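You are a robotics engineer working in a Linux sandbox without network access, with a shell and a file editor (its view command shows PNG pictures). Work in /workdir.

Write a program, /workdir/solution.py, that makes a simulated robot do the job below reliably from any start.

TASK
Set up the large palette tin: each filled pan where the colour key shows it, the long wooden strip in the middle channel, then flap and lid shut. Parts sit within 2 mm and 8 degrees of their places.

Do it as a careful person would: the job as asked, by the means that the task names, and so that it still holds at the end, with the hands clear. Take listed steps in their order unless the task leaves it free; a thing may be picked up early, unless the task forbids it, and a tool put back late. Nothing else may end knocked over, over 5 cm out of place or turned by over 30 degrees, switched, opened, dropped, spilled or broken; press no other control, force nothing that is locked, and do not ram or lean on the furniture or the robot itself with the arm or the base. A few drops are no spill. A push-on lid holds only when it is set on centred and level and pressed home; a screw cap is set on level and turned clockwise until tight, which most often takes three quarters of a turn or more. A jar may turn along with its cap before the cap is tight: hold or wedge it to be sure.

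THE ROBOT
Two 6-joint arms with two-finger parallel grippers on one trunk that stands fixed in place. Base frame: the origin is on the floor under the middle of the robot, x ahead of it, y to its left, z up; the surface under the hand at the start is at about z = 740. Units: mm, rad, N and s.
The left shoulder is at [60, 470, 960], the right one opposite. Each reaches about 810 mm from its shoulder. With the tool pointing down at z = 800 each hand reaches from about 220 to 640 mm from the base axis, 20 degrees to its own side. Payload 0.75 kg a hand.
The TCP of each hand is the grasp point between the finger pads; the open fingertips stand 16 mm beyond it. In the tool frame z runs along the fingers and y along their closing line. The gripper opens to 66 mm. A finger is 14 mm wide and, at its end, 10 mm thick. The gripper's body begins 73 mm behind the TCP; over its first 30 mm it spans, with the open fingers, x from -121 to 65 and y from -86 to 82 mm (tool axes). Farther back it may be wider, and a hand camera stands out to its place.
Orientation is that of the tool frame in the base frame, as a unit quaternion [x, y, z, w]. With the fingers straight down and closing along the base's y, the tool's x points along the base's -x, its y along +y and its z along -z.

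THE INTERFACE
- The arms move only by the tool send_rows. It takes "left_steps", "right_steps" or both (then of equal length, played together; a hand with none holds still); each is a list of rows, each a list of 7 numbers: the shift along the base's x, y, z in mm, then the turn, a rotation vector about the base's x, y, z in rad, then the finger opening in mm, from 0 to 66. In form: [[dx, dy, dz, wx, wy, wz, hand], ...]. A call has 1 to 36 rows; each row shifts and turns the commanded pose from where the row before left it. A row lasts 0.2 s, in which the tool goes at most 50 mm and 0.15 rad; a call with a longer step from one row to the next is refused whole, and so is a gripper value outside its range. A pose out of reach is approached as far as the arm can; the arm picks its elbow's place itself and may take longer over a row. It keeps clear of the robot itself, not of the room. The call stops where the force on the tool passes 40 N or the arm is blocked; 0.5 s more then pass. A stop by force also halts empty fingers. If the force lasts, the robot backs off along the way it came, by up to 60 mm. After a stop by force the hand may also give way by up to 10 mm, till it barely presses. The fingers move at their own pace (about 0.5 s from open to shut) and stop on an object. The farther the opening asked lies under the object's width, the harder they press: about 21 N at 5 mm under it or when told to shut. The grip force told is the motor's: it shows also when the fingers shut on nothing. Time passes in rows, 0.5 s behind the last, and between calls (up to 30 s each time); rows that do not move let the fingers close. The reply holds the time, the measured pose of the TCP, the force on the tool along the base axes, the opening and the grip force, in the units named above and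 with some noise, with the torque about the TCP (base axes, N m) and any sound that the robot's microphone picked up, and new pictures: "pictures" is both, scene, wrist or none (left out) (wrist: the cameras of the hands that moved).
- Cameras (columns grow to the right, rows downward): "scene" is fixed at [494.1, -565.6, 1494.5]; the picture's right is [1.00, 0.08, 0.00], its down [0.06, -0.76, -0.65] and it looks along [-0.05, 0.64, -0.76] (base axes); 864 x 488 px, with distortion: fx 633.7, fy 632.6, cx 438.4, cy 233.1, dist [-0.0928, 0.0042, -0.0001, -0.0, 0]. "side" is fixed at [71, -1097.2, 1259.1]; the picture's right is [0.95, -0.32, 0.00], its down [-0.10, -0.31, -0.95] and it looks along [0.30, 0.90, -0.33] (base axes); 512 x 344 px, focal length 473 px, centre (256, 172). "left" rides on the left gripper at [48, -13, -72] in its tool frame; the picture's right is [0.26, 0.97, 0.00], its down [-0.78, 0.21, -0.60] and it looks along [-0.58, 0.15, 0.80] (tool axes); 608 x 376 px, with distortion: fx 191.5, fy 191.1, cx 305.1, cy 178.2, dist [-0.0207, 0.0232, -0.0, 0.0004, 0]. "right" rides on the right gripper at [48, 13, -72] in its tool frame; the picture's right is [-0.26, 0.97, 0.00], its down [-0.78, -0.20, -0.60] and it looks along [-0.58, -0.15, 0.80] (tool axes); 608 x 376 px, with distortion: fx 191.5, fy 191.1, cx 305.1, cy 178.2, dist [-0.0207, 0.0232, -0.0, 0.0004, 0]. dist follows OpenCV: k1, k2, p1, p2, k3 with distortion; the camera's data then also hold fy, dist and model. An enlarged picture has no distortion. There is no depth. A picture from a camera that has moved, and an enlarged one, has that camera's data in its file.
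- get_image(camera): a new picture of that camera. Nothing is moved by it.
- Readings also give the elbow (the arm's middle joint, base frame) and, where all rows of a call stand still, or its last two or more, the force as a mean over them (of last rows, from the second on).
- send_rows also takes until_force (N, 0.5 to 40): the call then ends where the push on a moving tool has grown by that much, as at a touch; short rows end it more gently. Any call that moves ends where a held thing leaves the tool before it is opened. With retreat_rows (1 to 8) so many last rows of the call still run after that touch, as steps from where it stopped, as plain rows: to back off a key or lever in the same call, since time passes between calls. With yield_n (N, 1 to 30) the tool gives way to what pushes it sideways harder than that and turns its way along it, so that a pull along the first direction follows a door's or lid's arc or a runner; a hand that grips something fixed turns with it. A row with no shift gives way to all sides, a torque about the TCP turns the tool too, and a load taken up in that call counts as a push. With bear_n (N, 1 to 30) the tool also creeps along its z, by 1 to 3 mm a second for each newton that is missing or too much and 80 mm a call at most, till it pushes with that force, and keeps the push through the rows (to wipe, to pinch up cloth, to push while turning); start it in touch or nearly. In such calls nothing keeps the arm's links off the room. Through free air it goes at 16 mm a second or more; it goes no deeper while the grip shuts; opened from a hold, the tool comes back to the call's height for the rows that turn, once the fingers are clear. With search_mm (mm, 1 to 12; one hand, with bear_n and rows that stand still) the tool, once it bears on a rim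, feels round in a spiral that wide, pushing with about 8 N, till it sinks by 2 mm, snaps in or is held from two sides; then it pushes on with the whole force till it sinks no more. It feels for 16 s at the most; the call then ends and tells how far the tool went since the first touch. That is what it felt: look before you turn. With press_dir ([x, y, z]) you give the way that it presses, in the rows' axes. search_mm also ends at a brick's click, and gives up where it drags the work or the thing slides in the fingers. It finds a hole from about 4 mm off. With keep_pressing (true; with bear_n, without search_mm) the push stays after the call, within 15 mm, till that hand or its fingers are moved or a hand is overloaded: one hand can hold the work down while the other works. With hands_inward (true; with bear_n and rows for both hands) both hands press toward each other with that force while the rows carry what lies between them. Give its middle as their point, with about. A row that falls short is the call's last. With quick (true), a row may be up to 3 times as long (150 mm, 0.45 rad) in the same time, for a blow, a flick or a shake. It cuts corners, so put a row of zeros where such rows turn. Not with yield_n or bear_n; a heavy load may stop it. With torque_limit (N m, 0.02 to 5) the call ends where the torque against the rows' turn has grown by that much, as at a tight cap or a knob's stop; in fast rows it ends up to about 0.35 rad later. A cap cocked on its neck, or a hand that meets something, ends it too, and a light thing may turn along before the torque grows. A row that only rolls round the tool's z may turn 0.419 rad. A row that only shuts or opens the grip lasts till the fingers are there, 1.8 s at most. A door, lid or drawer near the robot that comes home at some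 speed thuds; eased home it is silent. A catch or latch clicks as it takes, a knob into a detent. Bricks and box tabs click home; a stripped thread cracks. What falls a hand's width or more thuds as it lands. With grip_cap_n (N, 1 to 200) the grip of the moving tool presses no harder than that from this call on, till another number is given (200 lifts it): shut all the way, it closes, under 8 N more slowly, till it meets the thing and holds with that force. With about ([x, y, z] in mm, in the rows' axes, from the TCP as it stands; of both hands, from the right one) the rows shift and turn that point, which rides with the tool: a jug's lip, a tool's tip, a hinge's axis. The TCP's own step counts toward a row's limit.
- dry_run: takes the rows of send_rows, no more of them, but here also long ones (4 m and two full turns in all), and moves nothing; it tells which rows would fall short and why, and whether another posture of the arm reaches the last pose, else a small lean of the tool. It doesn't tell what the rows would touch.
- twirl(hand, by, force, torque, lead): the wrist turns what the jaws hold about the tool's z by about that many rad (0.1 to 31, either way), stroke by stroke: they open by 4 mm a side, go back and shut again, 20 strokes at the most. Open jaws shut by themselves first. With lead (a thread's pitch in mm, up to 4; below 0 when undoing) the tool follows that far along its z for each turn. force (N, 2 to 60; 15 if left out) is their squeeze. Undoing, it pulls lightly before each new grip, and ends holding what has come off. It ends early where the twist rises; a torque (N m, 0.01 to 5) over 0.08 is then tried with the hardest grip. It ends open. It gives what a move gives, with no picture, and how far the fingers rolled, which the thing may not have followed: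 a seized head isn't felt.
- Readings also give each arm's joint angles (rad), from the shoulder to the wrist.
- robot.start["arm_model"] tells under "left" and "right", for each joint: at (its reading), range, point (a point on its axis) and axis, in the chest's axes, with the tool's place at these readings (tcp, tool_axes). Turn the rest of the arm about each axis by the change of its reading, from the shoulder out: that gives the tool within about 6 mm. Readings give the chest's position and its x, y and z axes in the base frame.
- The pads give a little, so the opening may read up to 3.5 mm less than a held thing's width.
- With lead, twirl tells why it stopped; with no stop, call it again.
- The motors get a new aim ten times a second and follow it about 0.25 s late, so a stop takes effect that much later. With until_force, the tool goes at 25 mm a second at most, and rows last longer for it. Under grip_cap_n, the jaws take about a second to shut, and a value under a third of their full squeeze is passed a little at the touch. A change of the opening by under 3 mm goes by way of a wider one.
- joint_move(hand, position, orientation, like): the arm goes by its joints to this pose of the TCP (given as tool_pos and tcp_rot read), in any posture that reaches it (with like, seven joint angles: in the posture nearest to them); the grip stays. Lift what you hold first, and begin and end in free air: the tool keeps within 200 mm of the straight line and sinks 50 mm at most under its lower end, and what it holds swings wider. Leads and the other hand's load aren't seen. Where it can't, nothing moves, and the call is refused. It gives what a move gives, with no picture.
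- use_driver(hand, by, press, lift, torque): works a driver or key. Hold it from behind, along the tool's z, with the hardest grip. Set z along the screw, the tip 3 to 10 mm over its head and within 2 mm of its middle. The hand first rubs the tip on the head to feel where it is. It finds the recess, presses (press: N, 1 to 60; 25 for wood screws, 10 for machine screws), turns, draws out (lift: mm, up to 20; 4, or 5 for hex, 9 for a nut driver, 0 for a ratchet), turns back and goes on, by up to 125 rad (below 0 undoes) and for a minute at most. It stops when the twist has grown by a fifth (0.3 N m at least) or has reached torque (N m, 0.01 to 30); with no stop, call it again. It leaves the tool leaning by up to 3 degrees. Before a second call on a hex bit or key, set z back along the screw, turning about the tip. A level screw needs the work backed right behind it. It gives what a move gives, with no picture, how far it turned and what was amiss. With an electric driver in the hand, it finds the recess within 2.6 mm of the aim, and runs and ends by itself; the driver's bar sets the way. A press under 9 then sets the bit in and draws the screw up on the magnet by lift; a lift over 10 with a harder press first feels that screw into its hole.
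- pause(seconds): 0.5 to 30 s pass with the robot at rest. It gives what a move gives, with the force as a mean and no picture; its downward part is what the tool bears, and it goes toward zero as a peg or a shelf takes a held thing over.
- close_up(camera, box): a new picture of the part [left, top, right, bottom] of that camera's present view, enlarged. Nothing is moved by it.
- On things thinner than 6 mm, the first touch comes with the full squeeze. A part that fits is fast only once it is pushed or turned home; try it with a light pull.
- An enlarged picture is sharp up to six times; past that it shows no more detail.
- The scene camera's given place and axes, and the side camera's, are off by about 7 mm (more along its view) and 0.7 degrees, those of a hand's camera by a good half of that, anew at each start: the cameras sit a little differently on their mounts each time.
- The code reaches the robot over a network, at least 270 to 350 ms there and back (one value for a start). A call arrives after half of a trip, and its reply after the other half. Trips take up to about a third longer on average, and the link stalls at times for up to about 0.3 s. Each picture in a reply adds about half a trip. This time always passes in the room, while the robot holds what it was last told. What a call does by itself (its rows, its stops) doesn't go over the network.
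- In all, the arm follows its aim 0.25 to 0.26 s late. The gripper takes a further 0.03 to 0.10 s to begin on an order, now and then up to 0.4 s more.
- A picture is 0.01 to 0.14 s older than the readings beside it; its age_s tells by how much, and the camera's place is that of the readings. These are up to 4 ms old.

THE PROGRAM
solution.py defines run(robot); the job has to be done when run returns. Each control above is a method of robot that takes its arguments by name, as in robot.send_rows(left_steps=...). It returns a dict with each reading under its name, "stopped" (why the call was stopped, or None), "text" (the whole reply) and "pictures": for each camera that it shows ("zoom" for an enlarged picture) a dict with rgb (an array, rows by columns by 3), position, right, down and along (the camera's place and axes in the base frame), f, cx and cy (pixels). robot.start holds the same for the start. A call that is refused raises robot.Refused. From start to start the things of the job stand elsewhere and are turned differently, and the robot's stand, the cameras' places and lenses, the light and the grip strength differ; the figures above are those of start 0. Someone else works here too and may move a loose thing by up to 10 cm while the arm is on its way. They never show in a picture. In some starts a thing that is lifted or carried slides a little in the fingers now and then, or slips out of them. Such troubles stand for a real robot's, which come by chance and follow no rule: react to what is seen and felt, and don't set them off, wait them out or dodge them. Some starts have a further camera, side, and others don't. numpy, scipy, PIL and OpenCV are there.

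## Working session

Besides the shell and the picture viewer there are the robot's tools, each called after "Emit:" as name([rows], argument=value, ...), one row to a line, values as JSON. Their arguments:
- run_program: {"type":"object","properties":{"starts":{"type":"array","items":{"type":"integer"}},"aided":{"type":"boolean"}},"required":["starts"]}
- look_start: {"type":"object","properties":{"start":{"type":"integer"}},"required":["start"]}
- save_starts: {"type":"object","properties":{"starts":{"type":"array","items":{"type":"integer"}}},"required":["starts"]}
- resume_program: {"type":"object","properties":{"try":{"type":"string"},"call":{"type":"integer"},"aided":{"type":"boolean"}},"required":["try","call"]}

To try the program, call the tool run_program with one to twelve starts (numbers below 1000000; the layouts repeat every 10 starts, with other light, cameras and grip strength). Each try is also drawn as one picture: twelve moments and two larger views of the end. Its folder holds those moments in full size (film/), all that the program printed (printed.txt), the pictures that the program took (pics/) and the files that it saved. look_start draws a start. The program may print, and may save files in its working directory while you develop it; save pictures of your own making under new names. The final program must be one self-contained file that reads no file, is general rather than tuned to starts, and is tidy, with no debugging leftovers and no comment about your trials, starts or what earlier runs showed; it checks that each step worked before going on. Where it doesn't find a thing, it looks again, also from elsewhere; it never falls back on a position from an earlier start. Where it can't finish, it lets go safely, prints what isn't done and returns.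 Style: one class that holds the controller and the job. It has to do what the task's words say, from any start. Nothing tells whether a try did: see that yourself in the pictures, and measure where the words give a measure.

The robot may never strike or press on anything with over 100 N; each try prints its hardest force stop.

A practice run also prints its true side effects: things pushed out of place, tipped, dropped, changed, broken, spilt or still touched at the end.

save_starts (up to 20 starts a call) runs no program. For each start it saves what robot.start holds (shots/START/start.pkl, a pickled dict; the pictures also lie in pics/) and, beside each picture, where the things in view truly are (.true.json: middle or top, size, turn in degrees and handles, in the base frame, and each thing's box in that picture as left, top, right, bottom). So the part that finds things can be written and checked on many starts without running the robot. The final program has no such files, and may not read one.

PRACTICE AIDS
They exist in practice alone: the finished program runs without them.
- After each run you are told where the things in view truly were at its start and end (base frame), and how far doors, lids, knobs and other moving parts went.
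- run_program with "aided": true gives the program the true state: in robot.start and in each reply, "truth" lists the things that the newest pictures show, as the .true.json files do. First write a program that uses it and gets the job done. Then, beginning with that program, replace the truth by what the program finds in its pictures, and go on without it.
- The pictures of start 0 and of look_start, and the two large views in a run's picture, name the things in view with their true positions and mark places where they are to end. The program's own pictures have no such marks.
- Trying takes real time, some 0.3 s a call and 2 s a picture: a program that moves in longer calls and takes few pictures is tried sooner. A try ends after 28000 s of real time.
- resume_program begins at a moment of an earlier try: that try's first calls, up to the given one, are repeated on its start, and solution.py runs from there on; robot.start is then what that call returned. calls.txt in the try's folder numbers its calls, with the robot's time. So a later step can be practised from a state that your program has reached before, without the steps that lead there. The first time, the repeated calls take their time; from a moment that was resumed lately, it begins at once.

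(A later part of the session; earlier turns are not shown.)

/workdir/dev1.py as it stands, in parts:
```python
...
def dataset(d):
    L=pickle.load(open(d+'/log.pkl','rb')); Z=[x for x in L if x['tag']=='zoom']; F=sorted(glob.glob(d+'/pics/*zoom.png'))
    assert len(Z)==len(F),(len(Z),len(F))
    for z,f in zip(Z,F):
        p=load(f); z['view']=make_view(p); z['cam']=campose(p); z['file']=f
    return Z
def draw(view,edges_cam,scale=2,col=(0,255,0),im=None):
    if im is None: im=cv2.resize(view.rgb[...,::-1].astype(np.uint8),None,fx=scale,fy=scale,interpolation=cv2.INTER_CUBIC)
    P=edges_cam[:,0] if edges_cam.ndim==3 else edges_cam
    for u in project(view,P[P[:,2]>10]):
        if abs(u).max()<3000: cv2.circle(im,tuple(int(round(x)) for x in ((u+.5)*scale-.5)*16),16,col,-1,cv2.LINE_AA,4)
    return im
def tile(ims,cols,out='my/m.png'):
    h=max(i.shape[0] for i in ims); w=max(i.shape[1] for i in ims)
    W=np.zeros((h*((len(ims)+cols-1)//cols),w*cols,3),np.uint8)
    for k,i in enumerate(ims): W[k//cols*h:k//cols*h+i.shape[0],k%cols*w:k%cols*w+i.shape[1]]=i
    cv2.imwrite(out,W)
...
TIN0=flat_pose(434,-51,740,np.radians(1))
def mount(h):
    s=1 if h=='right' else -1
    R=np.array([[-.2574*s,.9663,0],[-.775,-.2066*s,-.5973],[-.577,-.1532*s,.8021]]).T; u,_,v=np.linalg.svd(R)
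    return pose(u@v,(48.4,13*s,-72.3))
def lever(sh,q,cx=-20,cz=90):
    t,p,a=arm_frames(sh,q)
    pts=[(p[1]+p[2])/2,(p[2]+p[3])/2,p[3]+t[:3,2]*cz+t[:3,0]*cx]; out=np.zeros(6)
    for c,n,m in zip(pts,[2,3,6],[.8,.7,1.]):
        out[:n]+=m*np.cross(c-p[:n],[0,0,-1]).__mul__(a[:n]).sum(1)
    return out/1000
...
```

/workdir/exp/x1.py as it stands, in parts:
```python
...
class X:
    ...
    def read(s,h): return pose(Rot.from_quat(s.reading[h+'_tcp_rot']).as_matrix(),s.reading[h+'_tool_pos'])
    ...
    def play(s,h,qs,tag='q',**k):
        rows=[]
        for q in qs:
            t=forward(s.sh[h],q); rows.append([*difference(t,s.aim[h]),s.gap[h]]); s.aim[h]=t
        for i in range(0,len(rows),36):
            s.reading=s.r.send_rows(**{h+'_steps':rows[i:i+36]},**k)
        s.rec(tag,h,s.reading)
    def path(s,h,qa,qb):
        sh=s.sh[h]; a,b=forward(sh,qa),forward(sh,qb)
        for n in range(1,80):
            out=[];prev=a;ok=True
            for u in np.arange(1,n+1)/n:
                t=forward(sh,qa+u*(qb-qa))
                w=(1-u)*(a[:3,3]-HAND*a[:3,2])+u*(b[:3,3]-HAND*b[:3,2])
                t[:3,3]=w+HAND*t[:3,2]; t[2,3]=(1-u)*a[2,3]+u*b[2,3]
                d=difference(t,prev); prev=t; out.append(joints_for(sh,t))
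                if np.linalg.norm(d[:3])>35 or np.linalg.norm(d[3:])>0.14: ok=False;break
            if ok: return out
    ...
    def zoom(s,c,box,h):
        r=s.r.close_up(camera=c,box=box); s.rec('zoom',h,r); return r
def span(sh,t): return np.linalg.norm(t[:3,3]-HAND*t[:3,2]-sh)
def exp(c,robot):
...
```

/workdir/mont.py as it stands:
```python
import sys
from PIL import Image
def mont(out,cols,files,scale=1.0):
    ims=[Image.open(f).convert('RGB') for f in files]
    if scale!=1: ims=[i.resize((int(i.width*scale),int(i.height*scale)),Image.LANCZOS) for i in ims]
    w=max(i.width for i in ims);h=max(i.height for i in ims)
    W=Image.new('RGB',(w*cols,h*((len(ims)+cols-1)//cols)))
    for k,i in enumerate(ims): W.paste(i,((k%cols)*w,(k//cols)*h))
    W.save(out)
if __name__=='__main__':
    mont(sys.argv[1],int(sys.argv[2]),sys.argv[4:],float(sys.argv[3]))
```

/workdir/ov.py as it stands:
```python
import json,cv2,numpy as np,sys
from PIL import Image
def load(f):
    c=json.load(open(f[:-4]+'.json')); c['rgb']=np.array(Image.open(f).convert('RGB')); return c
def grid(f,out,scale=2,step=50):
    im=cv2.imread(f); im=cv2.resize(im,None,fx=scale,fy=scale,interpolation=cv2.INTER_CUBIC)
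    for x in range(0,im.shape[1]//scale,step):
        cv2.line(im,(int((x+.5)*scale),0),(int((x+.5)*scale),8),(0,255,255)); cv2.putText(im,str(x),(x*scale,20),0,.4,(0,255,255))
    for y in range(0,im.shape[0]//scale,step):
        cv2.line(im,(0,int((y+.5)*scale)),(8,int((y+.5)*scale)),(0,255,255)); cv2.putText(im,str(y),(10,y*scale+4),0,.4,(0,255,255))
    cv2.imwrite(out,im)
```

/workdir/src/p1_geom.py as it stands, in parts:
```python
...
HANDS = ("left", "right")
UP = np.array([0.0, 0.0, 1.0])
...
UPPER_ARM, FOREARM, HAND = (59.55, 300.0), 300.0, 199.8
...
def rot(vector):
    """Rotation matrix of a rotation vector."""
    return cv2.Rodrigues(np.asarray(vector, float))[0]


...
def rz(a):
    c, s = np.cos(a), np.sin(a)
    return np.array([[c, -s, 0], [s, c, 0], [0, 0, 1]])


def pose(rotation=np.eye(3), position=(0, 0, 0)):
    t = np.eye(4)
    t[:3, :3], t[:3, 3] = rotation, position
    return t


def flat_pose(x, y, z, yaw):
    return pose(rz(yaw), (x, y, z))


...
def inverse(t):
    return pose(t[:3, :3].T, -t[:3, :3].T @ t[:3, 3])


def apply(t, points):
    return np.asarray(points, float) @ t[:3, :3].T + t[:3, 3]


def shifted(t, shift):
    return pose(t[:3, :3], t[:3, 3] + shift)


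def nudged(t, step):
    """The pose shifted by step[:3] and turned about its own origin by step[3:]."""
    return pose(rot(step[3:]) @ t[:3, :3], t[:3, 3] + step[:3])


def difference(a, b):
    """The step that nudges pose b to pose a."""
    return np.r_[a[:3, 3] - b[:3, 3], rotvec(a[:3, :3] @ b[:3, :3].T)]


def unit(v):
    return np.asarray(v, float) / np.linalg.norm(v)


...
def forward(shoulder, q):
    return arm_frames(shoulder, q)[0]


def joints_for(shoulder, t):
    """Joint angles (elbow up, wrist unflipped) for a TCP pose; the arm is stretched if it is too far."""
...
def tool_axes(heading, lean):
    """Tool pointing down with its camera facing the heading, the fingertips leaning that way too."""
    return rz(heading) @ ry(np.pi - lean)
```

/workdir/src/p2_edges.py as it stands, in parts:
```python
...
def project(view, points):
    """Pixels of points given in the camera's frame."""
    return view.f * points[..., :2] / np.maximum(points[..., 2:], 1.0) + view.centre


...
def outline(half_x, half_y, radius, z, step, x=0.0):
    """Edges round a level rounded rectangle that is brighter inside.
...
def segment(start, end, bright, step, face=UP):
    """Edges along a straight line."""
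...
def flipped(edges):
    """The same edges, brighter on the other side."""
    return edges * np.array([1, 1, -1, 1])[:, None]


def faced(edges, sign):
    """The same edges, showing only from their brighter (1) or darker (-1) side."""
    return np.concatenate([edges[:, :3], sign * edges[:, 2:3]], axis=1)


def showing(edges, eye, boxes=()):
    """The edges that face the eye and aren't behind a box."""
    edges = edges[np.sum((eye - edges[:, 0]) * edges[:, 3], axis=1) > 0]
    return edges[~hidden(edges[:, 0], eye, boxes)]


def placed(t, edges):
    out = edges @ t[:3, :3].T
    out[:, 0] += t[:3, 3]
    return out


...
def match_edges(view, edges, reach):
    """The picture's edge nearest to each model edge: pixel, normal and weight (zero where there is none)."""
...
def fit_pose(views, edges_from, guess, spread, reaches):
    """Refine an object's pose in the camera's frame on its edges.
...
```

View /workdir/my/m.png

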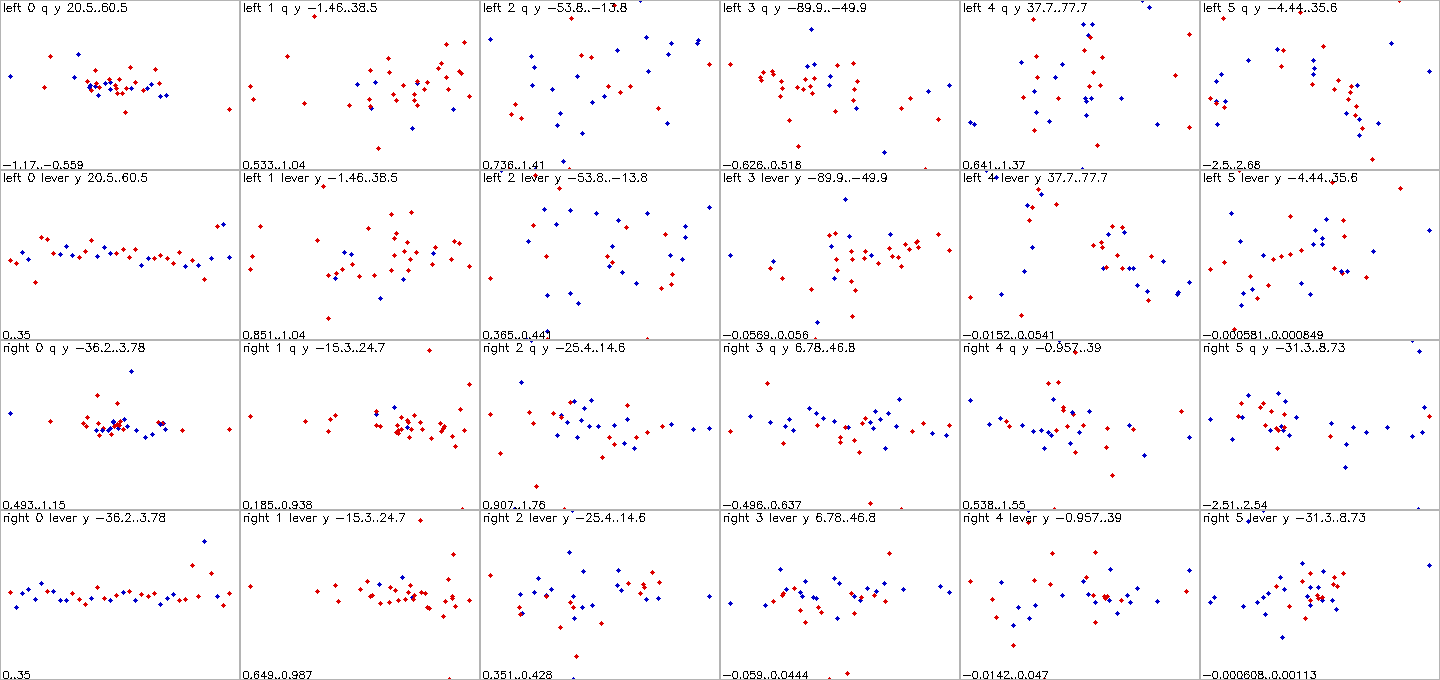

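```bash
cd /workdir; cat > t7.py <<'EOF'
exec(open('dev1.py').read())
Z=dataset('data/d12')[:-1]
F,g=pickle.load(open('data/f12d.pkl','rb'))
for i,f in F.items(): Z[i]['fit']=f
def m_joint(z,x): return forward(z['sh'],z['q']+x[:6])
def m_base(z,x): return nudged(forward(z['sh'],z['q']),x[:6]*[100,100,100,1,1,1])
def m_waist(z,x):
    R=rz(z['q'][0]); return nudged(forward(z['sh'],z['q']),np.r_[R@x[:3]*100,R@x[3:6]])
def m_both(z,x): return nudged(forward(z['sh'],z['q']+x[:6]),x[6:12]*[100,100,100,1,1,1])
def m_lin(z,x): return forward(z['sh'],z['q']+x[:6]+x[6:12]*(z['q']-[0,.7,1.1,0,1,0]))
def m_sin(z,x): return forward(z['sh'],z['q']+x[:6]+x[6:12]*np.sin(z['q'])+x[12:18]*np.cos(z['q']))
def m_sag(z,x): return forward(z['sh'],z['q']+x[:6]+x[6:12]*lever(z['sh'],z['q'])*[1,1,2,10,10,100]+x[12:18]*np.tanh(lever(z['sh'],z['q'])/.005))
for h in HANDS:
  T=[z for z in Z if z['hand']==h]
  for m,n in ((m_joint,6),(m_base,6),(m_waist,6),(m_both,12),(m_lin,12),(m_sin,18),(m_sag,18)):
    def D(x): return np.array([difference(nudged(TIN0,np.r_[x[6:8]*100,0,0,0,x[8]])@inverse(z['fit'].pose),m(z,x[9:])@mount(h)@pose(rot(x[3:6]),x[:3]*100)) for z in T])
    sg=np.r_[[.04]*3,[.007]*3,.005,.005,.005,[.1]*n]
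    r=least_squares(lambda x:np.r_[(D(x)/np.r_[[.5]*3,[.003]*3]).ravel(),x/sg],np.zeros(9+n),loss='soft_l1')
    d=D(r.x); d[:,3:]*=57.3
    print(h,m.__name__,round(r.cost),np.median(abs(d),0)*1.48,'mount',r.x[:3]*100,r.x[3:6]*1e3,'\n      ',(r.x[9:]*1e3).round(0))
EOF
python3 t7.py
```

```text
left m_joint 102 [0.25 0.53 0.39 0.19 0.16 0.1 ] mount [ 1.62 -2.45  7.18] [6.15 2.48 1.49] 
       [ 40.  -2.   3. -69.  43.  -1.]
left m_base 427 [1.27 1.2  1.74 0.56 0.22 0.44] mount [ 2.52 -6.21 11.87] [4.9  2.08 3.65] 
       [ 71. 112.  74. -10.  78.  31.]
left m_waist 417 [1.07 0.89 2.27 0.29 0.18 0.47] mount [ 1.99 -5.46 10.86] [ 5.02  8.07 -3.41] 
       [-38. -73.  62. -66.  40.  17.]
left m_both 90 [0.28 0.52 0.39 0.19 0.14 0.09] mount [ 1.65 -2.74  7.46] [5.87 2.7  1.63] 
       [ 23.  -2.   4. -67.  40.  -1. 100.  34.  10.  -1.   2.  -2.]
left m_lin 98 [0.29 0.59 0.32 0.19 0.13 0.08] mount [ 1.61 -1.76  6.33] [6.34 2.48 1.49] 
       [ 35.   2.  -1. -69.  42.  -0.  -5.  -3.  -0.   0.   3.  -0.]
left m_sin 97 [0.2  0.5  0.25 0.17 0.14 0.08] mount [ 1.6  -1.8   6.36] [6.46 2.44 1.47] 
       [ 23.   0.  -6. -74.  25.  -0. -16.  -1.   5.   0.  16.  -1.   6.   3.   2.   5.   7.  -0.]
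left m_sag 99 [0.18 0.53 0.34 0.19 0.14 0.08] mount [ 1.63 -2.34  6.99] [6.56 2.51 1.51] 
       [ 40.   4.  -1. -69.  44.   0.  -0.  -8.   2.   0.  -4.   3.  -0.   4.  -1.  -0.   1.   6.]
right m_joint 158 [0.39 0.78 0.49 0.21 0.1  0.05] mount [ 2.09 -4.26 -5.12] [ 5.84 -1.34 -1.44] 
       [-16.   2.  -1.  27.  18. -11.]
right m_base 255 [0.7  0.95 0.98 0.41 0.19 0.16] mount [ 1.49 -5.06 -3.99] [ 4.47  3.54 -7.2 ] 
       [ 17. -47.   4.   2.  30. -11.]
right m_waist 258 [0.65 0.85 1.   0.29 0.19 0.16] mount [ 1.65 -4.91 -4.2 ] [ 4.75  1.81 -5.27] 
       [-16.  20.   2.  24.  18.  -9.]
right m_both 155 [0.38 0.66 0.42 0.22 0.09 0.06] mount [ 2.09 -4.45 -4.94] [ 5.72 -1.02 -1.19] 
       [-16.   3.   1.  31.  17. -11.  13.   4.  11.  -1.  -4.   2.]
right m_lin 149 [0.39 0.5  0.5  0.18 0.08 0.06] mount [ 2.07 -3.79 -5.78] [ 5.8  -1.32 -1.42] 
       [-11.   5.  -2.  28.  16. -11.  -6.  -6.  -5.  -1.  -4.  -0.]
right m_sin 147 [0.37 0.48 0.45 0.15 0.07 0.08] mount [ 2.08 -3.73 -5.84] [ 5.74 -1.31 -1.41] 
       [ -0.   8.  -5.  26.  20. -11. -16.  -7.  -0.  -2.  -5.  -1.  -6.   2.   5.   2.   2.  -1.]
right m_sag 154 [0.35 0.74 0.47 0.2  0.1  0.05] mount [ 2.14 -4.08 -5.18] [ 5.21 -1.09 -1.26] 
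       [-16.   5.  -5.  27.  18. -11.  -0.  -7.   8.  -2.   3.   5.   0.   5.  -5.   1.   0.  10.]
```

```bash
cd /workdir
python3 - <<'EOF'
s=open('/workdir/exp/x1.py').read()
a=s.index('def span'); 
base=s[:a]+'''    OFF={'left':np.array([40,-2,3,-69,43,-1])*1e-3,'right':np.array([-16,2,-1,27,18,-11])*1e-3}
    BIAS=np.array([0,-24,-9,0,-1,0])*1e-3; BAND=np.array([5.5,15.5,5,2,2,4])*1e-3
    def true(s,h): return forward(s.sh[h],s.q(h)+s.OFF[h])
    def anchor(s,h,t):
        s.reading=s.r.joint_move(hand=h,position=list(t[:3,3]),orientation=list(Rot.from_matrix(t[:3,:3]).as_quat())); s.aim[h]=t
    def move(s,h,t,step=35,hold=2,extra=0,**k):
        qa=s.q(h); qb=joints_for(s.sh[h],t)-s.OFF[h]; e=joints_for(s.sh[h],s.aim[h])-qa
        P=s.path(h,qa,qb); n=int(np.ceil(np.linalg.norm(t[:3,3]-s.true(h)[:3,3])/step))
        if n>len(P): P=[qa+(qb-qa)*u for u in np.arange(1,n+1)/n]
        rows=[]; prev=qa
        for q in P:
            d=q-prev; e=np.where(abs(d)>3e-4,s.BIAS+s.BAND*np.sign(d),e); rows.append(q+e+extra); prev=q
        s.play(h,rows+[rows[-1]]*hold,'move',**k)
    def approach(s,h,t,d,corr,prof):
        qb=joints_for(s.sh[h],t)-s.OFF[h]+corr; sg=np.sign(d)
        rows=[qb-d*.5+s.BIAS-s.BAND*sg]+[qb-d+s.BIAS-s.BAND*sg]*2+[qb-d*u+s.BIAS+s.BAND*sg for u in prof]
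        s.play(h,rows,'app'); return joints_for(s.sh[h],t)-s.OFF[h]-s.q(h)
    def grip(s,h,g,**k):
        s.gap[h]=g; s.play(h,[joints_for(s.sh[h],s.aim[h])]*2,'grip',**k)
def span(sh,t): return np.linalg.norm(t[:3,3]-HAND*t[:3,2]-sh)
def run(robot):
    c=X(robot); np.set_printoptions(precision=1,suppress=True,linewidth=160)
    try: exp(c,robot)
    finally: pickle.dump(c.log,open('log.pkl','wb'))
TIN=flat_pose(434,-51,740,np.radians(1))
'''
base=base.replace('>35 or np.linalg.norm(d[3:])>0.14','>28 or np.linalg.norm(d[3:])>0.11')
open('/workdir/exp/xb.py','w').write(base)
EOF
cat > exp/x2.py <<'EOF'
def look_at(eye,target,h,roll=0):
    z=unit(np.array(target,float)-eye); x=unit(np.cross(z,UP)); y=np.cross(z,x)
    s=1 if h=='right' else -1
    R=np.array([[-.2574*s,.9663,0],[-.775,-.2066*s,-.5973],[-.577,-.1532*s,.8021]]).T; u,_,v=np.linalg.svd(R)
    C=pose(np.c_[x,y,z]@rz(roll)@rot([-.45,0,0]),eye)
    return C@inverse(pose(u@v,(48.4,13*s,-72.3)))
def exp(c,robot):
    for h,sg in (('left',1),('right',-1)): c.anchor(h,pose(tool_axes(0,0),(330,sg*330,1000)))
    for h,sg in (('left',1),('right',-1)):
        c.move(h,pose(tool_axes(-sg*np.pi/2,.15),(335,-45,800)))
        for g in (66,48,30,19,8,0):
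            c.grip(h,g); c.zoom(h,[200,100,420,237],h)
        c.grip(h,66)
        if h=='left': c.move(h,pose(tool_axes(0,0),(330,330,1000)))
    h='right'; c.grip(h,30)
    for head in (0,np.pi/2,np.pi):
        t=pose(tool_axes(head,0),(400,-150,860)); c.move(h,t); c.move(h,t)
        tl=look_at(np.array([400,60,900.]),(400,-150,890),'left',np.pi)
        print(joints_for(c.sh['left'],tl),span(c.sh['left'],tl),tl[:3,3])
        c.zoom('scene',[200,100,560,400],h); c.zoom('side',[180,120,400,280],h)
    prof={'A':(.75,.5,.3,.15,0,0,0),'B':(.5,0,0,0),'C':(.85,.7,.55,.4,.3,.2,.1,0,0,0)}
    for k,(X_,Y_,head,lean) in enumerate([(25,-64,np.pi/2,.1),(-25,0,np.pi/2,.3),(25,43,np.pi/2,.42),(-25,-21,-np.pi/2,-.3),(25,21,-np.pi/2,-.4)]):
        t=pose(tool_axes(head,lean),apply(TIN,(X_,Y_,45)))
        c.move(h,shifted(c.true(h),[0,0,max(0,830-c.true(h)[2,3])])); c.move(h,shifted(t,[0,0,45]))
        dz=joints_for(c.sh[h],t)-joints_for(c.sh[h],shifted(t,[0,0,8])); print('dz',dz*1e3)
        for name,amp in (('A',1),('B',1),('C',1),('A',2)):
            d=np.where(dz<0,-1,1)*np.maximum(abs(dz),np.array([8,12,10,12,12,15])*1e-3)*amp
            corr=np.zeros(6); out=[]
            for it in range(4):
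                err=c.approach(h,t,d,corr,prof[name]); corr=corr+err
                out.append(apply(c.true(h),[0,0,16])-apply(t,[0,0,16]))
            print(k,name,amp,*out,corr*1e3)
    for (x,y,yaw),head,lean in (((460,-169,-65),25,0),((380,-179,-61),29+90,.3),((433,-227,94),94-180,-.3)):
        t=pose(tool_axes(np.radians(head),lean),(x,y,775)); c.move(h,shifted(c.true(h),[0,0,30])); c.move(h,shifted(t,[0,0,40])); c.grip(h,50); c.move(h,t,8)
        c.zoom(h,[245,100,355,168],h)
    c.move(h,shifted(t,[0,0,80]))
EOF
cat src/p1_geom.py exp/xb.py exp/x2.py > solution.py
```

```text
(no output)
```

Emit:
run_program(starts=[0], aided=true)

```text
start 0: the program ran to its end; ended at 358 s after 150 calls; force stops 0; side effects: none; picture: runs/013_start0/film.png
truly, at the start (base frame, mm): large palette tin middle [434.0, -51.0, 748.0], turned -89.0 degrees; filled pan middle [250.0, 48.0, 745.0], turned 48.0 degrees; filled pan middle [331.0, -127.0, 745.0], turned 157.0 degrees; filled pan middle [441.0, 114.0, 745.0], turned -149.0 degrees; filled pan middle [284.0, -80.0, 745.0], turned 42.0 degrees; filled pan middle [522.0, -162.0, 745.0], turned -85.0 degrees; filled pan middle [285.0, -204.0, 745.0], turned 85.0 degrees; filled pan middle [269.0, 125.0, 745.0], turned -70.0 degrees; filled pan middle [323.0, 79.0, 745.0], turned -160.0 degrees; filled pan middle [460.0, -169.0, 745.0], turned -65.0 degrees; filled pan middle [433.0, -227.0, 745.0], turned 94.0 degrees; filled pan middle [580.0, -189.0, 745.0], turned 66.0 degrees; filled pan middle [380.0, -179.0, 745.0], turned -61.0 degrees; filled pan middle [563.0, 106.0, 745.0], turned 106.0 degrees; long wooden strip middle [444.0, 67.0, 745.0], turned 3.0 degrees; large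 tin flap middle [337.0, -54.0, 757.0], turned to 180.0 degrees (shut 0.0, open 180.0)
truly, at the end (base frame, mm): large palette tin middle [434.0, -51.0, 748.0], turned -89.0 degrees; filled pan middle [250.0, 48.0, 745.0], turned 48.0 degrees; filled pan middle [331.0, -127.0, 745.0], turned 157.0 degrees; filled pan middle [441.0, 114.0, 745.0], turned -149.0 degrees; filled pan middle [284.0, -80.0, 745.0], turned 42.0 degrees; filled pan middle [522.0, -162.0, 745.0], turned -85.0 degrees; filled pan middle [285.0, -204.0, 745.0], turned 85.0 degrees; filled pan middle [269.0, 125.0, 745.0], turned -70.0 degrees; filled pan middle [323.0, 79.0, 745.0], turned -160.0 degrees; filled pan middle [460.0, -169.0, 745.0], turned -65.0 degrees; filled pan middle [433.0, -227.0, 745.0], turned 94.0 degrees; filled pan middle [580.0, -189.0, 745.0], turned 66.0 degrees; filled pan middle [380.0, -179.0, 745.0], turned -61.0 degrees; filled pan middle [563.0, 106.0, 745.0], turned 106.0 degrees; long wooden strip middle [444.0, 67.0, 745.0], turned 3.0 degrees; thumb nut middle [295.0, -297.0, 746.0], turned -90.0 degrees
truly, parts that move: large tin flap turns from 0 (shut) to 180 (open) degrees: 180 at the start, 180 to 180 on the way, 180 at the end; large tin lid turns from 0 (shut) to 180 (open) degrees: 180 at the start, 180 to 180 on the way, 180 at the end
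0.7  0.6  1.7 -1.9  0.9  2.5] 452.4862592433428 [400.1 -22.1 931.7]
[-0.7  0.6  1.7 -1.9  0.9  2.5] 452.4862592433428 [400.1 -22.1 931.7]
[-0.7  0.6  1.7 -1.9  0.9  2.5] 452.4862592433428 [400.1 -22.1 931.7]
dz [  0.   13.9   2.8   0.9 -16.6  -1.7]
0 A 1 [ 2.  -0.4 -1. ] [-2.6 -1.8 -1.9] [ 0.1  0.4 -0. ] [1.4 2.3 1.8] [-0.  -3.5  2.6  0.9  3.5 -1.5]
0 B 1 [ 0.5 -0.4  0. ] [ 1.   0.3 -0.6] [-0.3 -0.6 -0.2] [-0.5  1.1  0.9] [-0.9  0.4 -0.8  2.8  5.3  1. ]
0 C 1 [ 1.4 -1.4 -1. ] [0.3 1.7 1.2] [-2.  -1.6 -2. ] [1.9 1.3 1.5] [ 0.2 -1.1  1.3  5.   4.8 -0.5]
0 A 2 [2.  0.1 0.9] [-0.5 -0.3 -0.7] [-0.7 -0.4 -0.8] [0.7 0.3 0.6] [-0.7 -0.8  1.7  8.1  2.5 -8.7]
dz [  0.   15.    1.9   4.6 -16.2  -6.6]
1 A 1 [ 2.3  0.5 -0.7] [-0.3 -1.2  1.1] [-0.4  0.6  0.1] [ 0.6 -0.6  0.1] [ 1.8  2.7 -3.6  4.4  8.8 -3. ]
1 B 1 [ 1.7 -1.2  0.8] [ 0.1  0.2 -0.6] [-1.1  0.3 -0.3] [ 0.  -0.  -0.4] [ 1.6 -0.9  0.1  0.7  0.4 -1.9]
1 C 1 [ 1.  -1.2 -0.5] [-0.9 -0.5  0.6] [0.3 2.1 0.8] [ 0.3 -1.2 -1.3] [-0.1 -0.4 -0.3  7.1  1.2 -9.1]
1 A 2 [0.9 0.3 0.5] [0.5 0.3 0.5] [-0.2 -0.4  0.1] [-0.8 -0.2 -0.4] [-3.2  3.1 -2.1 12.4  4.2 -9.7]
dz [  0.   13.8   1.3   4.6 -14.1  -7.3]
2 A 1 [ 1.7 -0.5 -0.5] [-1.7  0.7 -0.4] [-0.4 -2.3 -2.4] [1.1 2.5 2.6] [ 0.1 -4.2  5.9  1.7 -1.1 -7.3]
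2 B 1 [-0.1 -0.7 -3.1] [-0.4  1.7  2.5] [ 1.4 -0.7  0.8] [-4.9 -2.3 -4.5] [ -3.2  -0.4 -12.    3.5   0.6  -3.3]
2 C 1 [ 1.5 -0.4 -0.9] [-0.4  0.1 -1.2] [0.7 0.1 0.6] [-1.  -0.4  0.3] [-0.  -1.7 -0.1  5.7  3.  -8.4]
2 A 2 [ 0.4 -1.7 -3.1] [-0.2  1.7 -0. ] [ 0.7 -0.8  1.3] [1.9 0.5 1. ] [ 2.2 -5.3  7.7  4.9  1.2 -2.4]
dz [  0.   15.5   1.8   5.3 -16.5  -7.4]
3 A 1 [ 0.8  1.2 -0.1] [ 1.3  0.6 -0.4] [-0.8 -0.3 -0.6] [-0.9 -1.  -1. ] [ 0.9 -7.7  6.5 -3.  -2.4  3.8]
3 B 1 [ 1.9  2.1 -0.4] [-0.5 -0.8  0.7] [-0.7  0.2 -0. ] [ 1.2  0.1 -1. ] [ 0.7 -5.8  7.7 -1.7  3.1  1.8]
3 C 1 [ 1.6  0.4 -0.4] [-0.4  1.1  0.8] [ 0.2 -1.5 -0.9] [-0.4  0.4  2.2] [-1.7  3.3  0.3  7.7  2.5 -2.9]
3 A 2 [1.8 1.  0.1] [-1.9 -0.4 -0.7] [0.9 1.1 1. ] [ 0.5 -0.5  0.1] [ -2.6  -0.9   3.9   9.    4.4 -13. ]
dz [  0.   14.1   1.4   4.8 -14.4  -7.6]
4 A 1 [ 2.   0.7 -0.2] [-0.3  0.7 -0. ] [-1.9 -1.  -2.1] [-0.1 -0.3  0.4] [-0.6 -2.8 -1.4 -0.8  4.  -4. ]
4 B 1 [-0.2  0.3  0.1] [-0.3 -0.9 -1.6] [ 1.2  1.7 -1.6] [0.8 0.2 2.1] [-0.9 -5.6  6.4  1.7  5.2 -4.8]
4 C 1 [ 1.1 -0.1 -0.1] [ 0.1 -0.9 -1.2] [ 0.8 -0.1  0.4] [-0.1  0.3 -0.3] [ 3.4 -4.4  3.7 -2.   1.   2.6]
4 A 2 [ 1.6 -0.4  0.2] [ 0.4 -0.  -2.1] [0.1 1.  1.9] [ 0.8 -0.9  0.2] [ 2.  -3.8  8.8  6.8 -1.1 -2. ]
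```

```bash
cd /workdir; mkdir -p data/d13; cp -r runs/013_start0/pics runs/013_start0/log.pkl data/d13/; F=($(ls data/d13/pics/*zoom*.png)); echo ${#F[@]}; python3 mont.py my/m.png 3 1 ${F[6]} ${F[8]} ${F[11]} ${F[18]} ${F[19]} ${F[20]};  python3 mont.py my/m2.png 3 0.72 ${F[12]} ${F[14]} ${F[16]} ${F[13]} ${F[15]} ${F[17]}
```

```text
21
```

View /workdir/my/m.png

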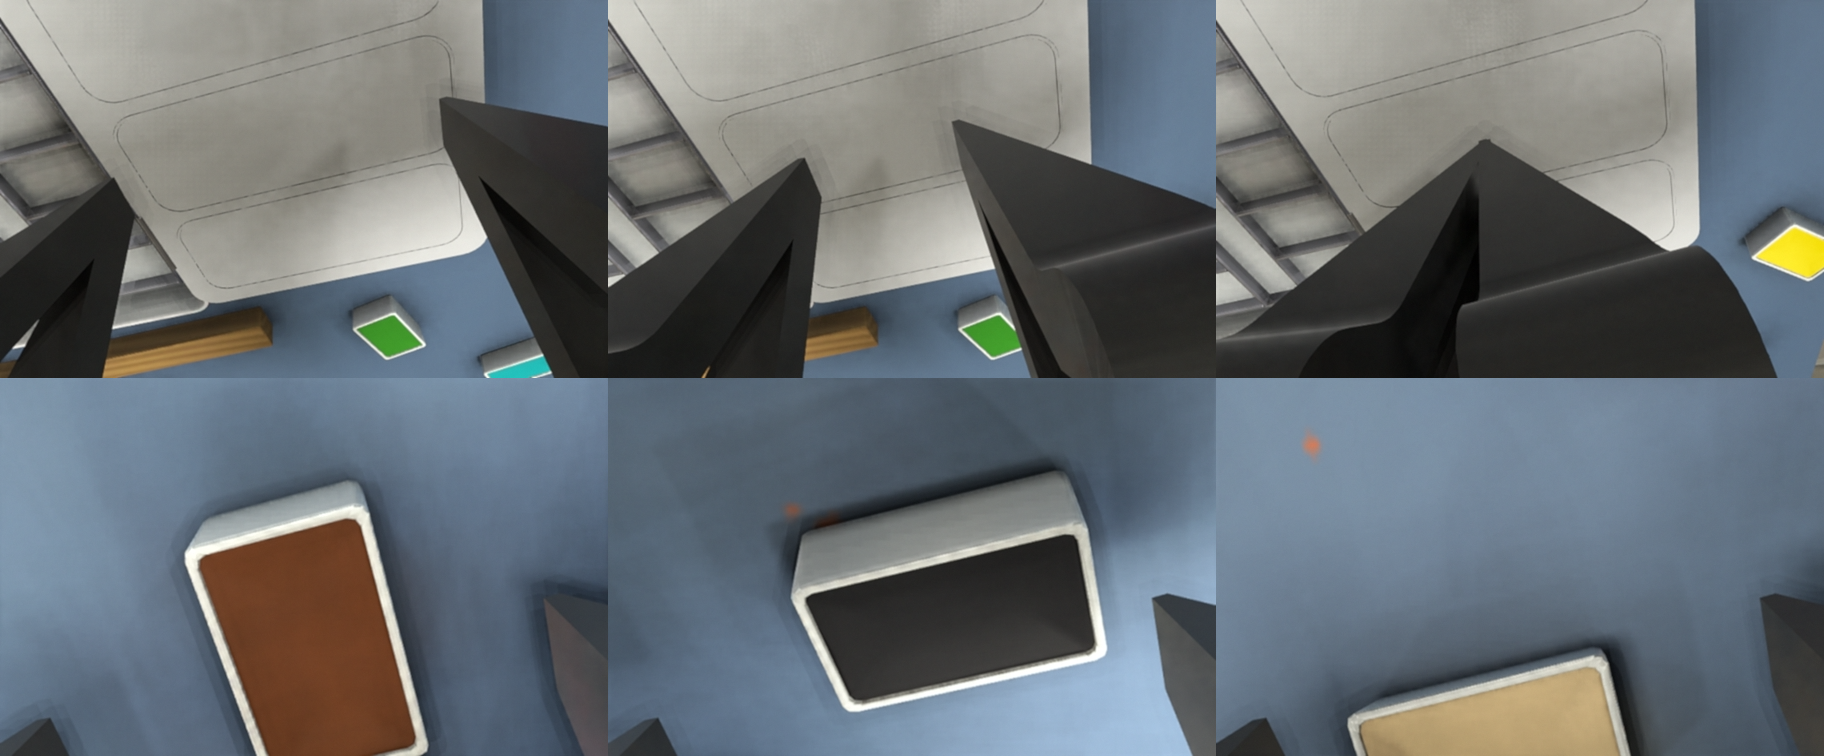

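View /workdir/my/m2.png

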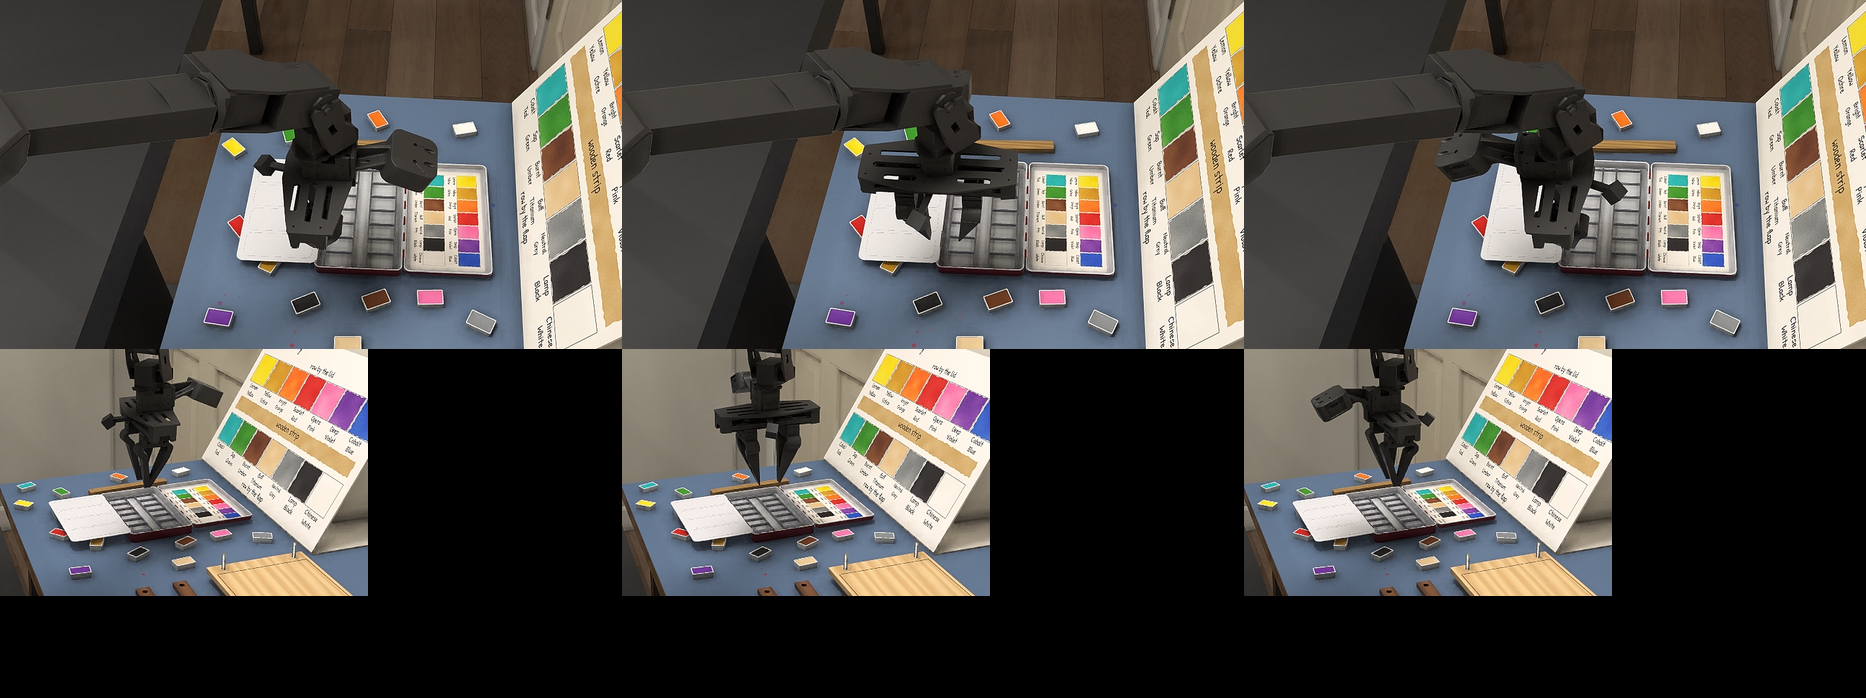

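```bash
cd /workdir; cat >> dev1.py <<'EOF'
MT={'left':mount('left')@pose(rot([6.15e-3,2.48e-3,1.49e-3]),(1.62,-2.45,7.18)),'right':mount('right')@pose(rot([5.84e-3,-1.34e-3,-1.44e-3]),(2.09,-4.26,-5.12))}
OFF={'left':np.array([40,-2,3,-69,43,-1])*1e-3,'right':np.array([-16,2,-1,27,18,-11])*1e-3}
def bundle(items,g,free,build,reaches,poses=False,verbose=True):
    """items: dict(view,t(object in camera),...); build(g,item)->edges (fixed count)"""
    for rm in reaches:
        n=len(free); H=np.eye(n)*1e-2; b=np.zeros(n); ms=[]
        for it in items:
            v=it['view']
            if poses: it['t']=fit_pose([v],lambda eye:showing(build(g,it),eye),it['t'],poses,[rm]).pose
            t=it['t']; E=build(g,it); M=placed(t,E); eye=inverse(t)[:3,3]
            reach=int(max(2,round(rm*v.f/np.median(M[:,0,2])))); us,px,nn,w=match_edges(v,M,reach); w=w*(np.sum((eye-E[:,0])*E[:,3],1)>0)
            p=M[:,0]; miss=np.sum((px-project(v,p))*nn,1); across=np.c_[nn,-np.sum(nn*p[:,:2],1)/p[:,2]]*v.f/p[:,2:]@t[:3,:3]
            Jg=np.array([np.sum((build({**g,k:g[k]+1e-4},it)[:,0]-E[:,0])*across,1)/1e-4 for k in free]).T; ww=w/(1+(miss/(.35*reach))**2)**2
            H+=Jg.T@(Jg*ww[:,None]); b+=Jg.T@(ww*miss)
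            if poses:
                Jp=np.c_[across,np.cross(E[:,0],across)]; A=Jp.T@(Jp*ww[:,None])+np.diag(1/np.array(poses)**2); B=Jp.T@(Jg*ww[:,None])
                H-=B.T@np.linalg.solve(A,B); b-=B.T@np.linalg.solve(A,Jp.T@(ww*miss))
            ms.append(np.median(abs(miss[w>0])))
        for k,x in zip(free,np.linalg.solve(H,b)): g[k]+=x
    if verbose: print({k:round(float(g[k]),3) for k in free},np.array(ms))
    return g
def line(a,b,bright,n,face=None):
    e=segment(a,b,bright,np.linalg.norm(np.subtract(b,a))/n); e[:,3]=(1,0,-1) if face is None else face; return e
EOF
cat > t8.py <<'EOF'
exec(open('dev1.py').read())
Z=dataset('data/d13')[:12]
for z in Z: print(z[z['hand']+'_finger_gap'] if z['hand']+'_finger_gap' in z else '',end=' ')
L=pickle.load(open('data/d13/log.pkl','rb')); gaps=[d[d['hand']+'_finger_gap'] for d in L if d['tag']=='grip']; print(gaps)
gaps=gaps[:6]+gaps[7:13]
def build(g,it):
    out=[]; h=it['gap']/2+g['g0']; zt=g['zt']; D=22; k='l' if it['hand']=='left' else 'r'
    for s in(-1,1):
        P=lambda x,y,z:np.array([x+g['x0'],s*(h+y),z])+[g[k+'x'],g[k+'y'],g[k+'z']]
        out.append(line(P(g['w']+g['sx']*1,g['t']+g['sy']*1,zt-1),P(g['w']+g['sx']*D,g['t']+g['sy']*D,zt-D),(0,s,0),20))
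        out.append(line(P(g['w'],.4,zt),P(g['w'],g['t']-.4,zt),(0,0,1),3))
        if it['gap']>40 or (it['gap']>10 and (s<0)==(it['hand']=='right')):
            out.append(line(P(g['w']-1,0,zt),P(-g['w']+1,0,zt),(0,-s,0),10))
            out.append(line(P(-g['w']-g['sx'],g['ty'],zt-1),P(-g['w']-g['sx']*D,g['ty']*D,zt-D),(0,-s,0),20))
    return np.concatenate(out)
items=[dict(view=z['view'],t=inverse(MT[z['hand']]),gap=gp,hand=z['hand']) for z,gp in zip(Z,gaps)]
g=dict(g0=0,zt=16,x0=0,w=6,t=1.5,sx=.2,sy=.4,ty=0,lx=0,ly=0,lz=0,rx=0,ry=0,rz=0)
bundle(items,g,['zt','w','t','sx','sy'],build,[5,4,3,3,2,2,1.5,1,1])
bundle(items,g,['zt','w','t','sx','sy','g0','x0','ty'],build,[2,2,1.5,1,1,.6])
bundle(items,g,['w','t','sx','sy','g0','ty','lx','ly','lz','rx','ry','rz'],build,[1.5,1,1,.6,.6])
tile([draw(it['view'],placed(it['t'],build(g,it)),1) for it in items[0:6:2]+items[6:12:2]],3)
EOF
python3 t8.py
```

```text
            [66.1, 48.0, 30.3, 19.0, 7.8, 0.0, 65.9, 66.0, 47.9, 29.9, 19.0, 8.0, 0.0, 65.8, 29.8, 49.9, 49.9, 49.9]
{'zt': 16.7, 'w': 8.278, 't': 2.364, 'sx': -0.217, 'sy': 1.004} [2.37 1.77 1.46 1.56 2.06 2.72 1.92 1.52 0.98 2.66 1.59 1.9 ]
{'zt': 17.574, 'w': 5.195, 't': 1.291, 'sx': 0.209, 'sy': 0.425, 'g0': 0.296, 'x0': 2.661, 'ty': 0.042} [0.36 0.26 0.69 0.27 0.36 3.79 0.8  0.69 0.42 0.29 0.32 1.95]
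{'w': 5.164, 't': 1.284, 'sx': 0.208, 'sy': 0.425, 'g0': 0.253, 'ty': 0.04, 'lx': 0.04, 'ly': -0.034, 'lz': -0.067, 'rx': 0.227, 'ry': -0.012, 'rz': -0.206} [0.43 0.33 0.37 0.12 0.38 3.44 0.51 0.37 0.17 0.17 0.1  2.38]
```

View /workdir/my/m.png

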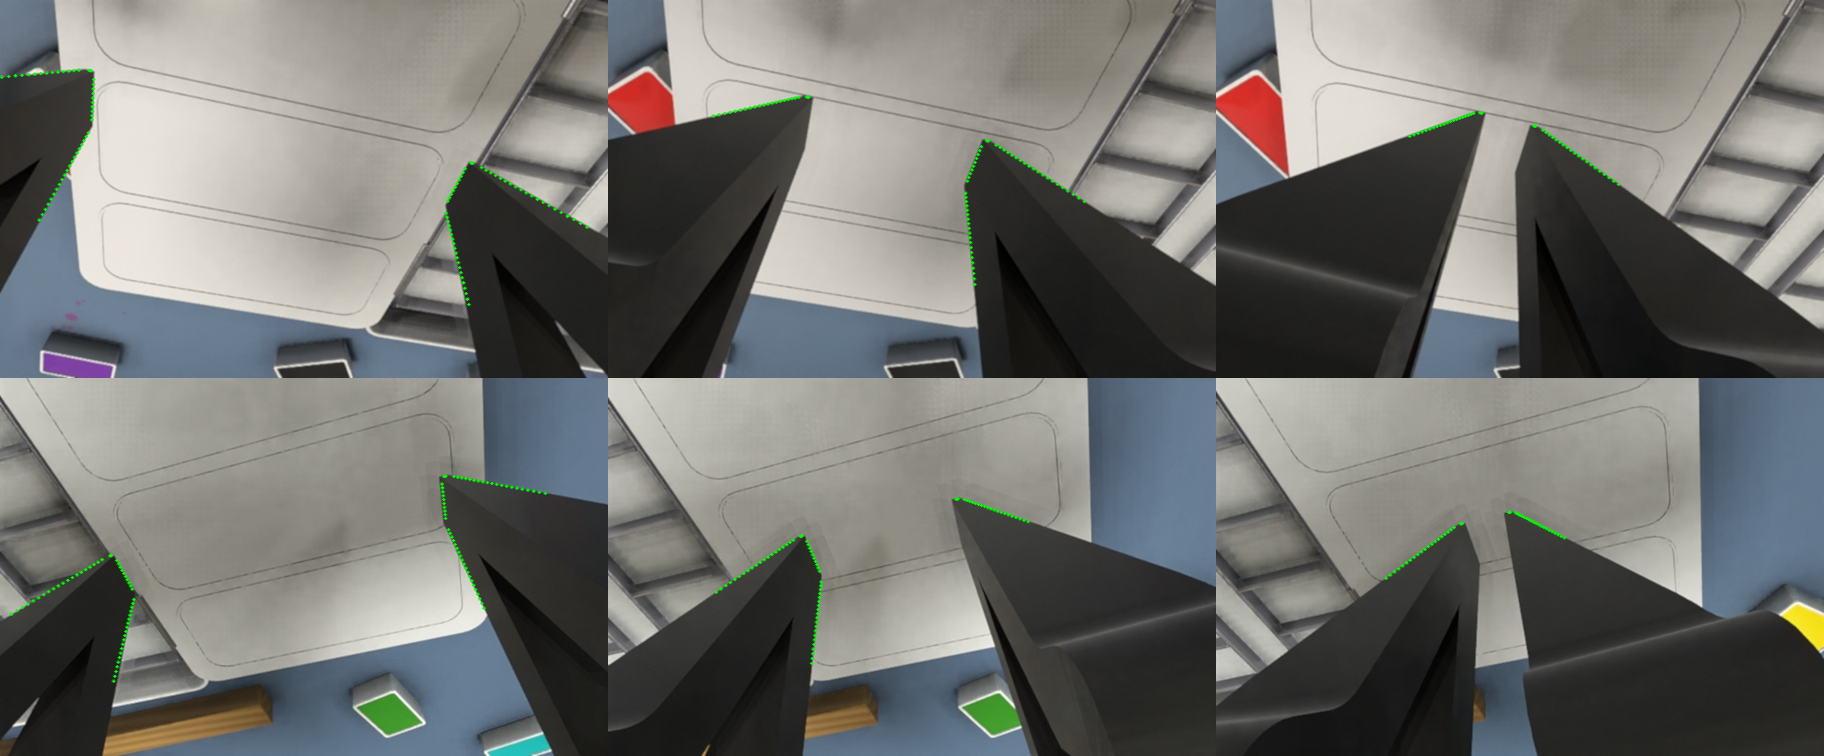

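```bash
cd /workdir
cat > t9.py <<'EOF'
exec(open('dev1.py').read())
Z=dataset('data/d13')[18:21]
def build(g,it):
    o=outline(g['ox'],g['oy'],1.5,10,1.013); i=flipped(outline(g['ix'],g['iy'],1.2,g['iz'],1.013)); i2=flipped(outline(g['jx'],g['jy'],1.2,10,1.013))
    n=outline(g['nx'],g['ny'],1.5,g['nz'],1.013); b=outline(g['bx'],g['by'],1.5,0.,1.013)
    st=lambda e:e[abs(e[:,2]).max(1)>.99]
    return np.concatenate([faced(st(o),1),faced(st(n),-1),faced(st(i),-1),faced(st(i2),1),faced(st(b),-1)])
g=dict(ox=15,oy=9.5,ix=13.9,iy=8.4,iz=9.7,jx=13.9,jy=8.4,nx=15,ny=9.5,nz=9.8,bx=14.6,by=9.1)
items=[]
for z,(x,y,yaw) in zip(Z,((460,-169,-65),(380,-179,-61),(433,-227,94))):
    cam=forward(z['sh'],z['q']+OFF['right'])@MT['right']; t=inverse(cam)@flat_pose(x,y,740,np.radians(yaw+90))
    f=fit_pose([z['view']],lambda eye:showing(build(g,0),eye),t,[3,3,.01,.0001,.0001,.05],[2,1,.6,.4]); print(cam@f.pose[:,3],f.share,inverse(f.pose)[:3,3])
    items.append(dict(view=z['view'],t=f.pose,cam=cam))
bundle(items,g,['ox','oy','ix','iy','jx','jy','nx','ny','bx','by'],build,[.5,.4,.4,.3,.3],[3,3,.01,.0001,.0001,.05])
ims=[draw(it['view'],placed(it['t'],showing(build(g,0),inverse(it['t'])[:3,3])),2.5) for it in items]
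tile([ims[0][200:,400:1150],ims[1][150:895,420:1300]],2)
EOF
python3 t9.py
```

```text
[ 458.81 -169.87  740.      1.  ] 0.39520958083832336 [-51.37  15.93 107.48]
[ 379.02 -180.57  740.      1.  ] 0.42105263157894735 [-11.93 -74.14  89.55]
[ 433.1  -226.93  740.      1.  ] 0.46153846153846156 [-19.62 -29.78 120.6 ]
{'ox': 14.695, 'oy': 9.195, 'ix': 13.52, 'iy': 8.286, 'jx': 14.356, 'jy': 8.395, 'nx': 15.339, 'ny': 9.461, 'bx': 14.485, 'by': 8.844} [0.45 0.25 0.63]
```

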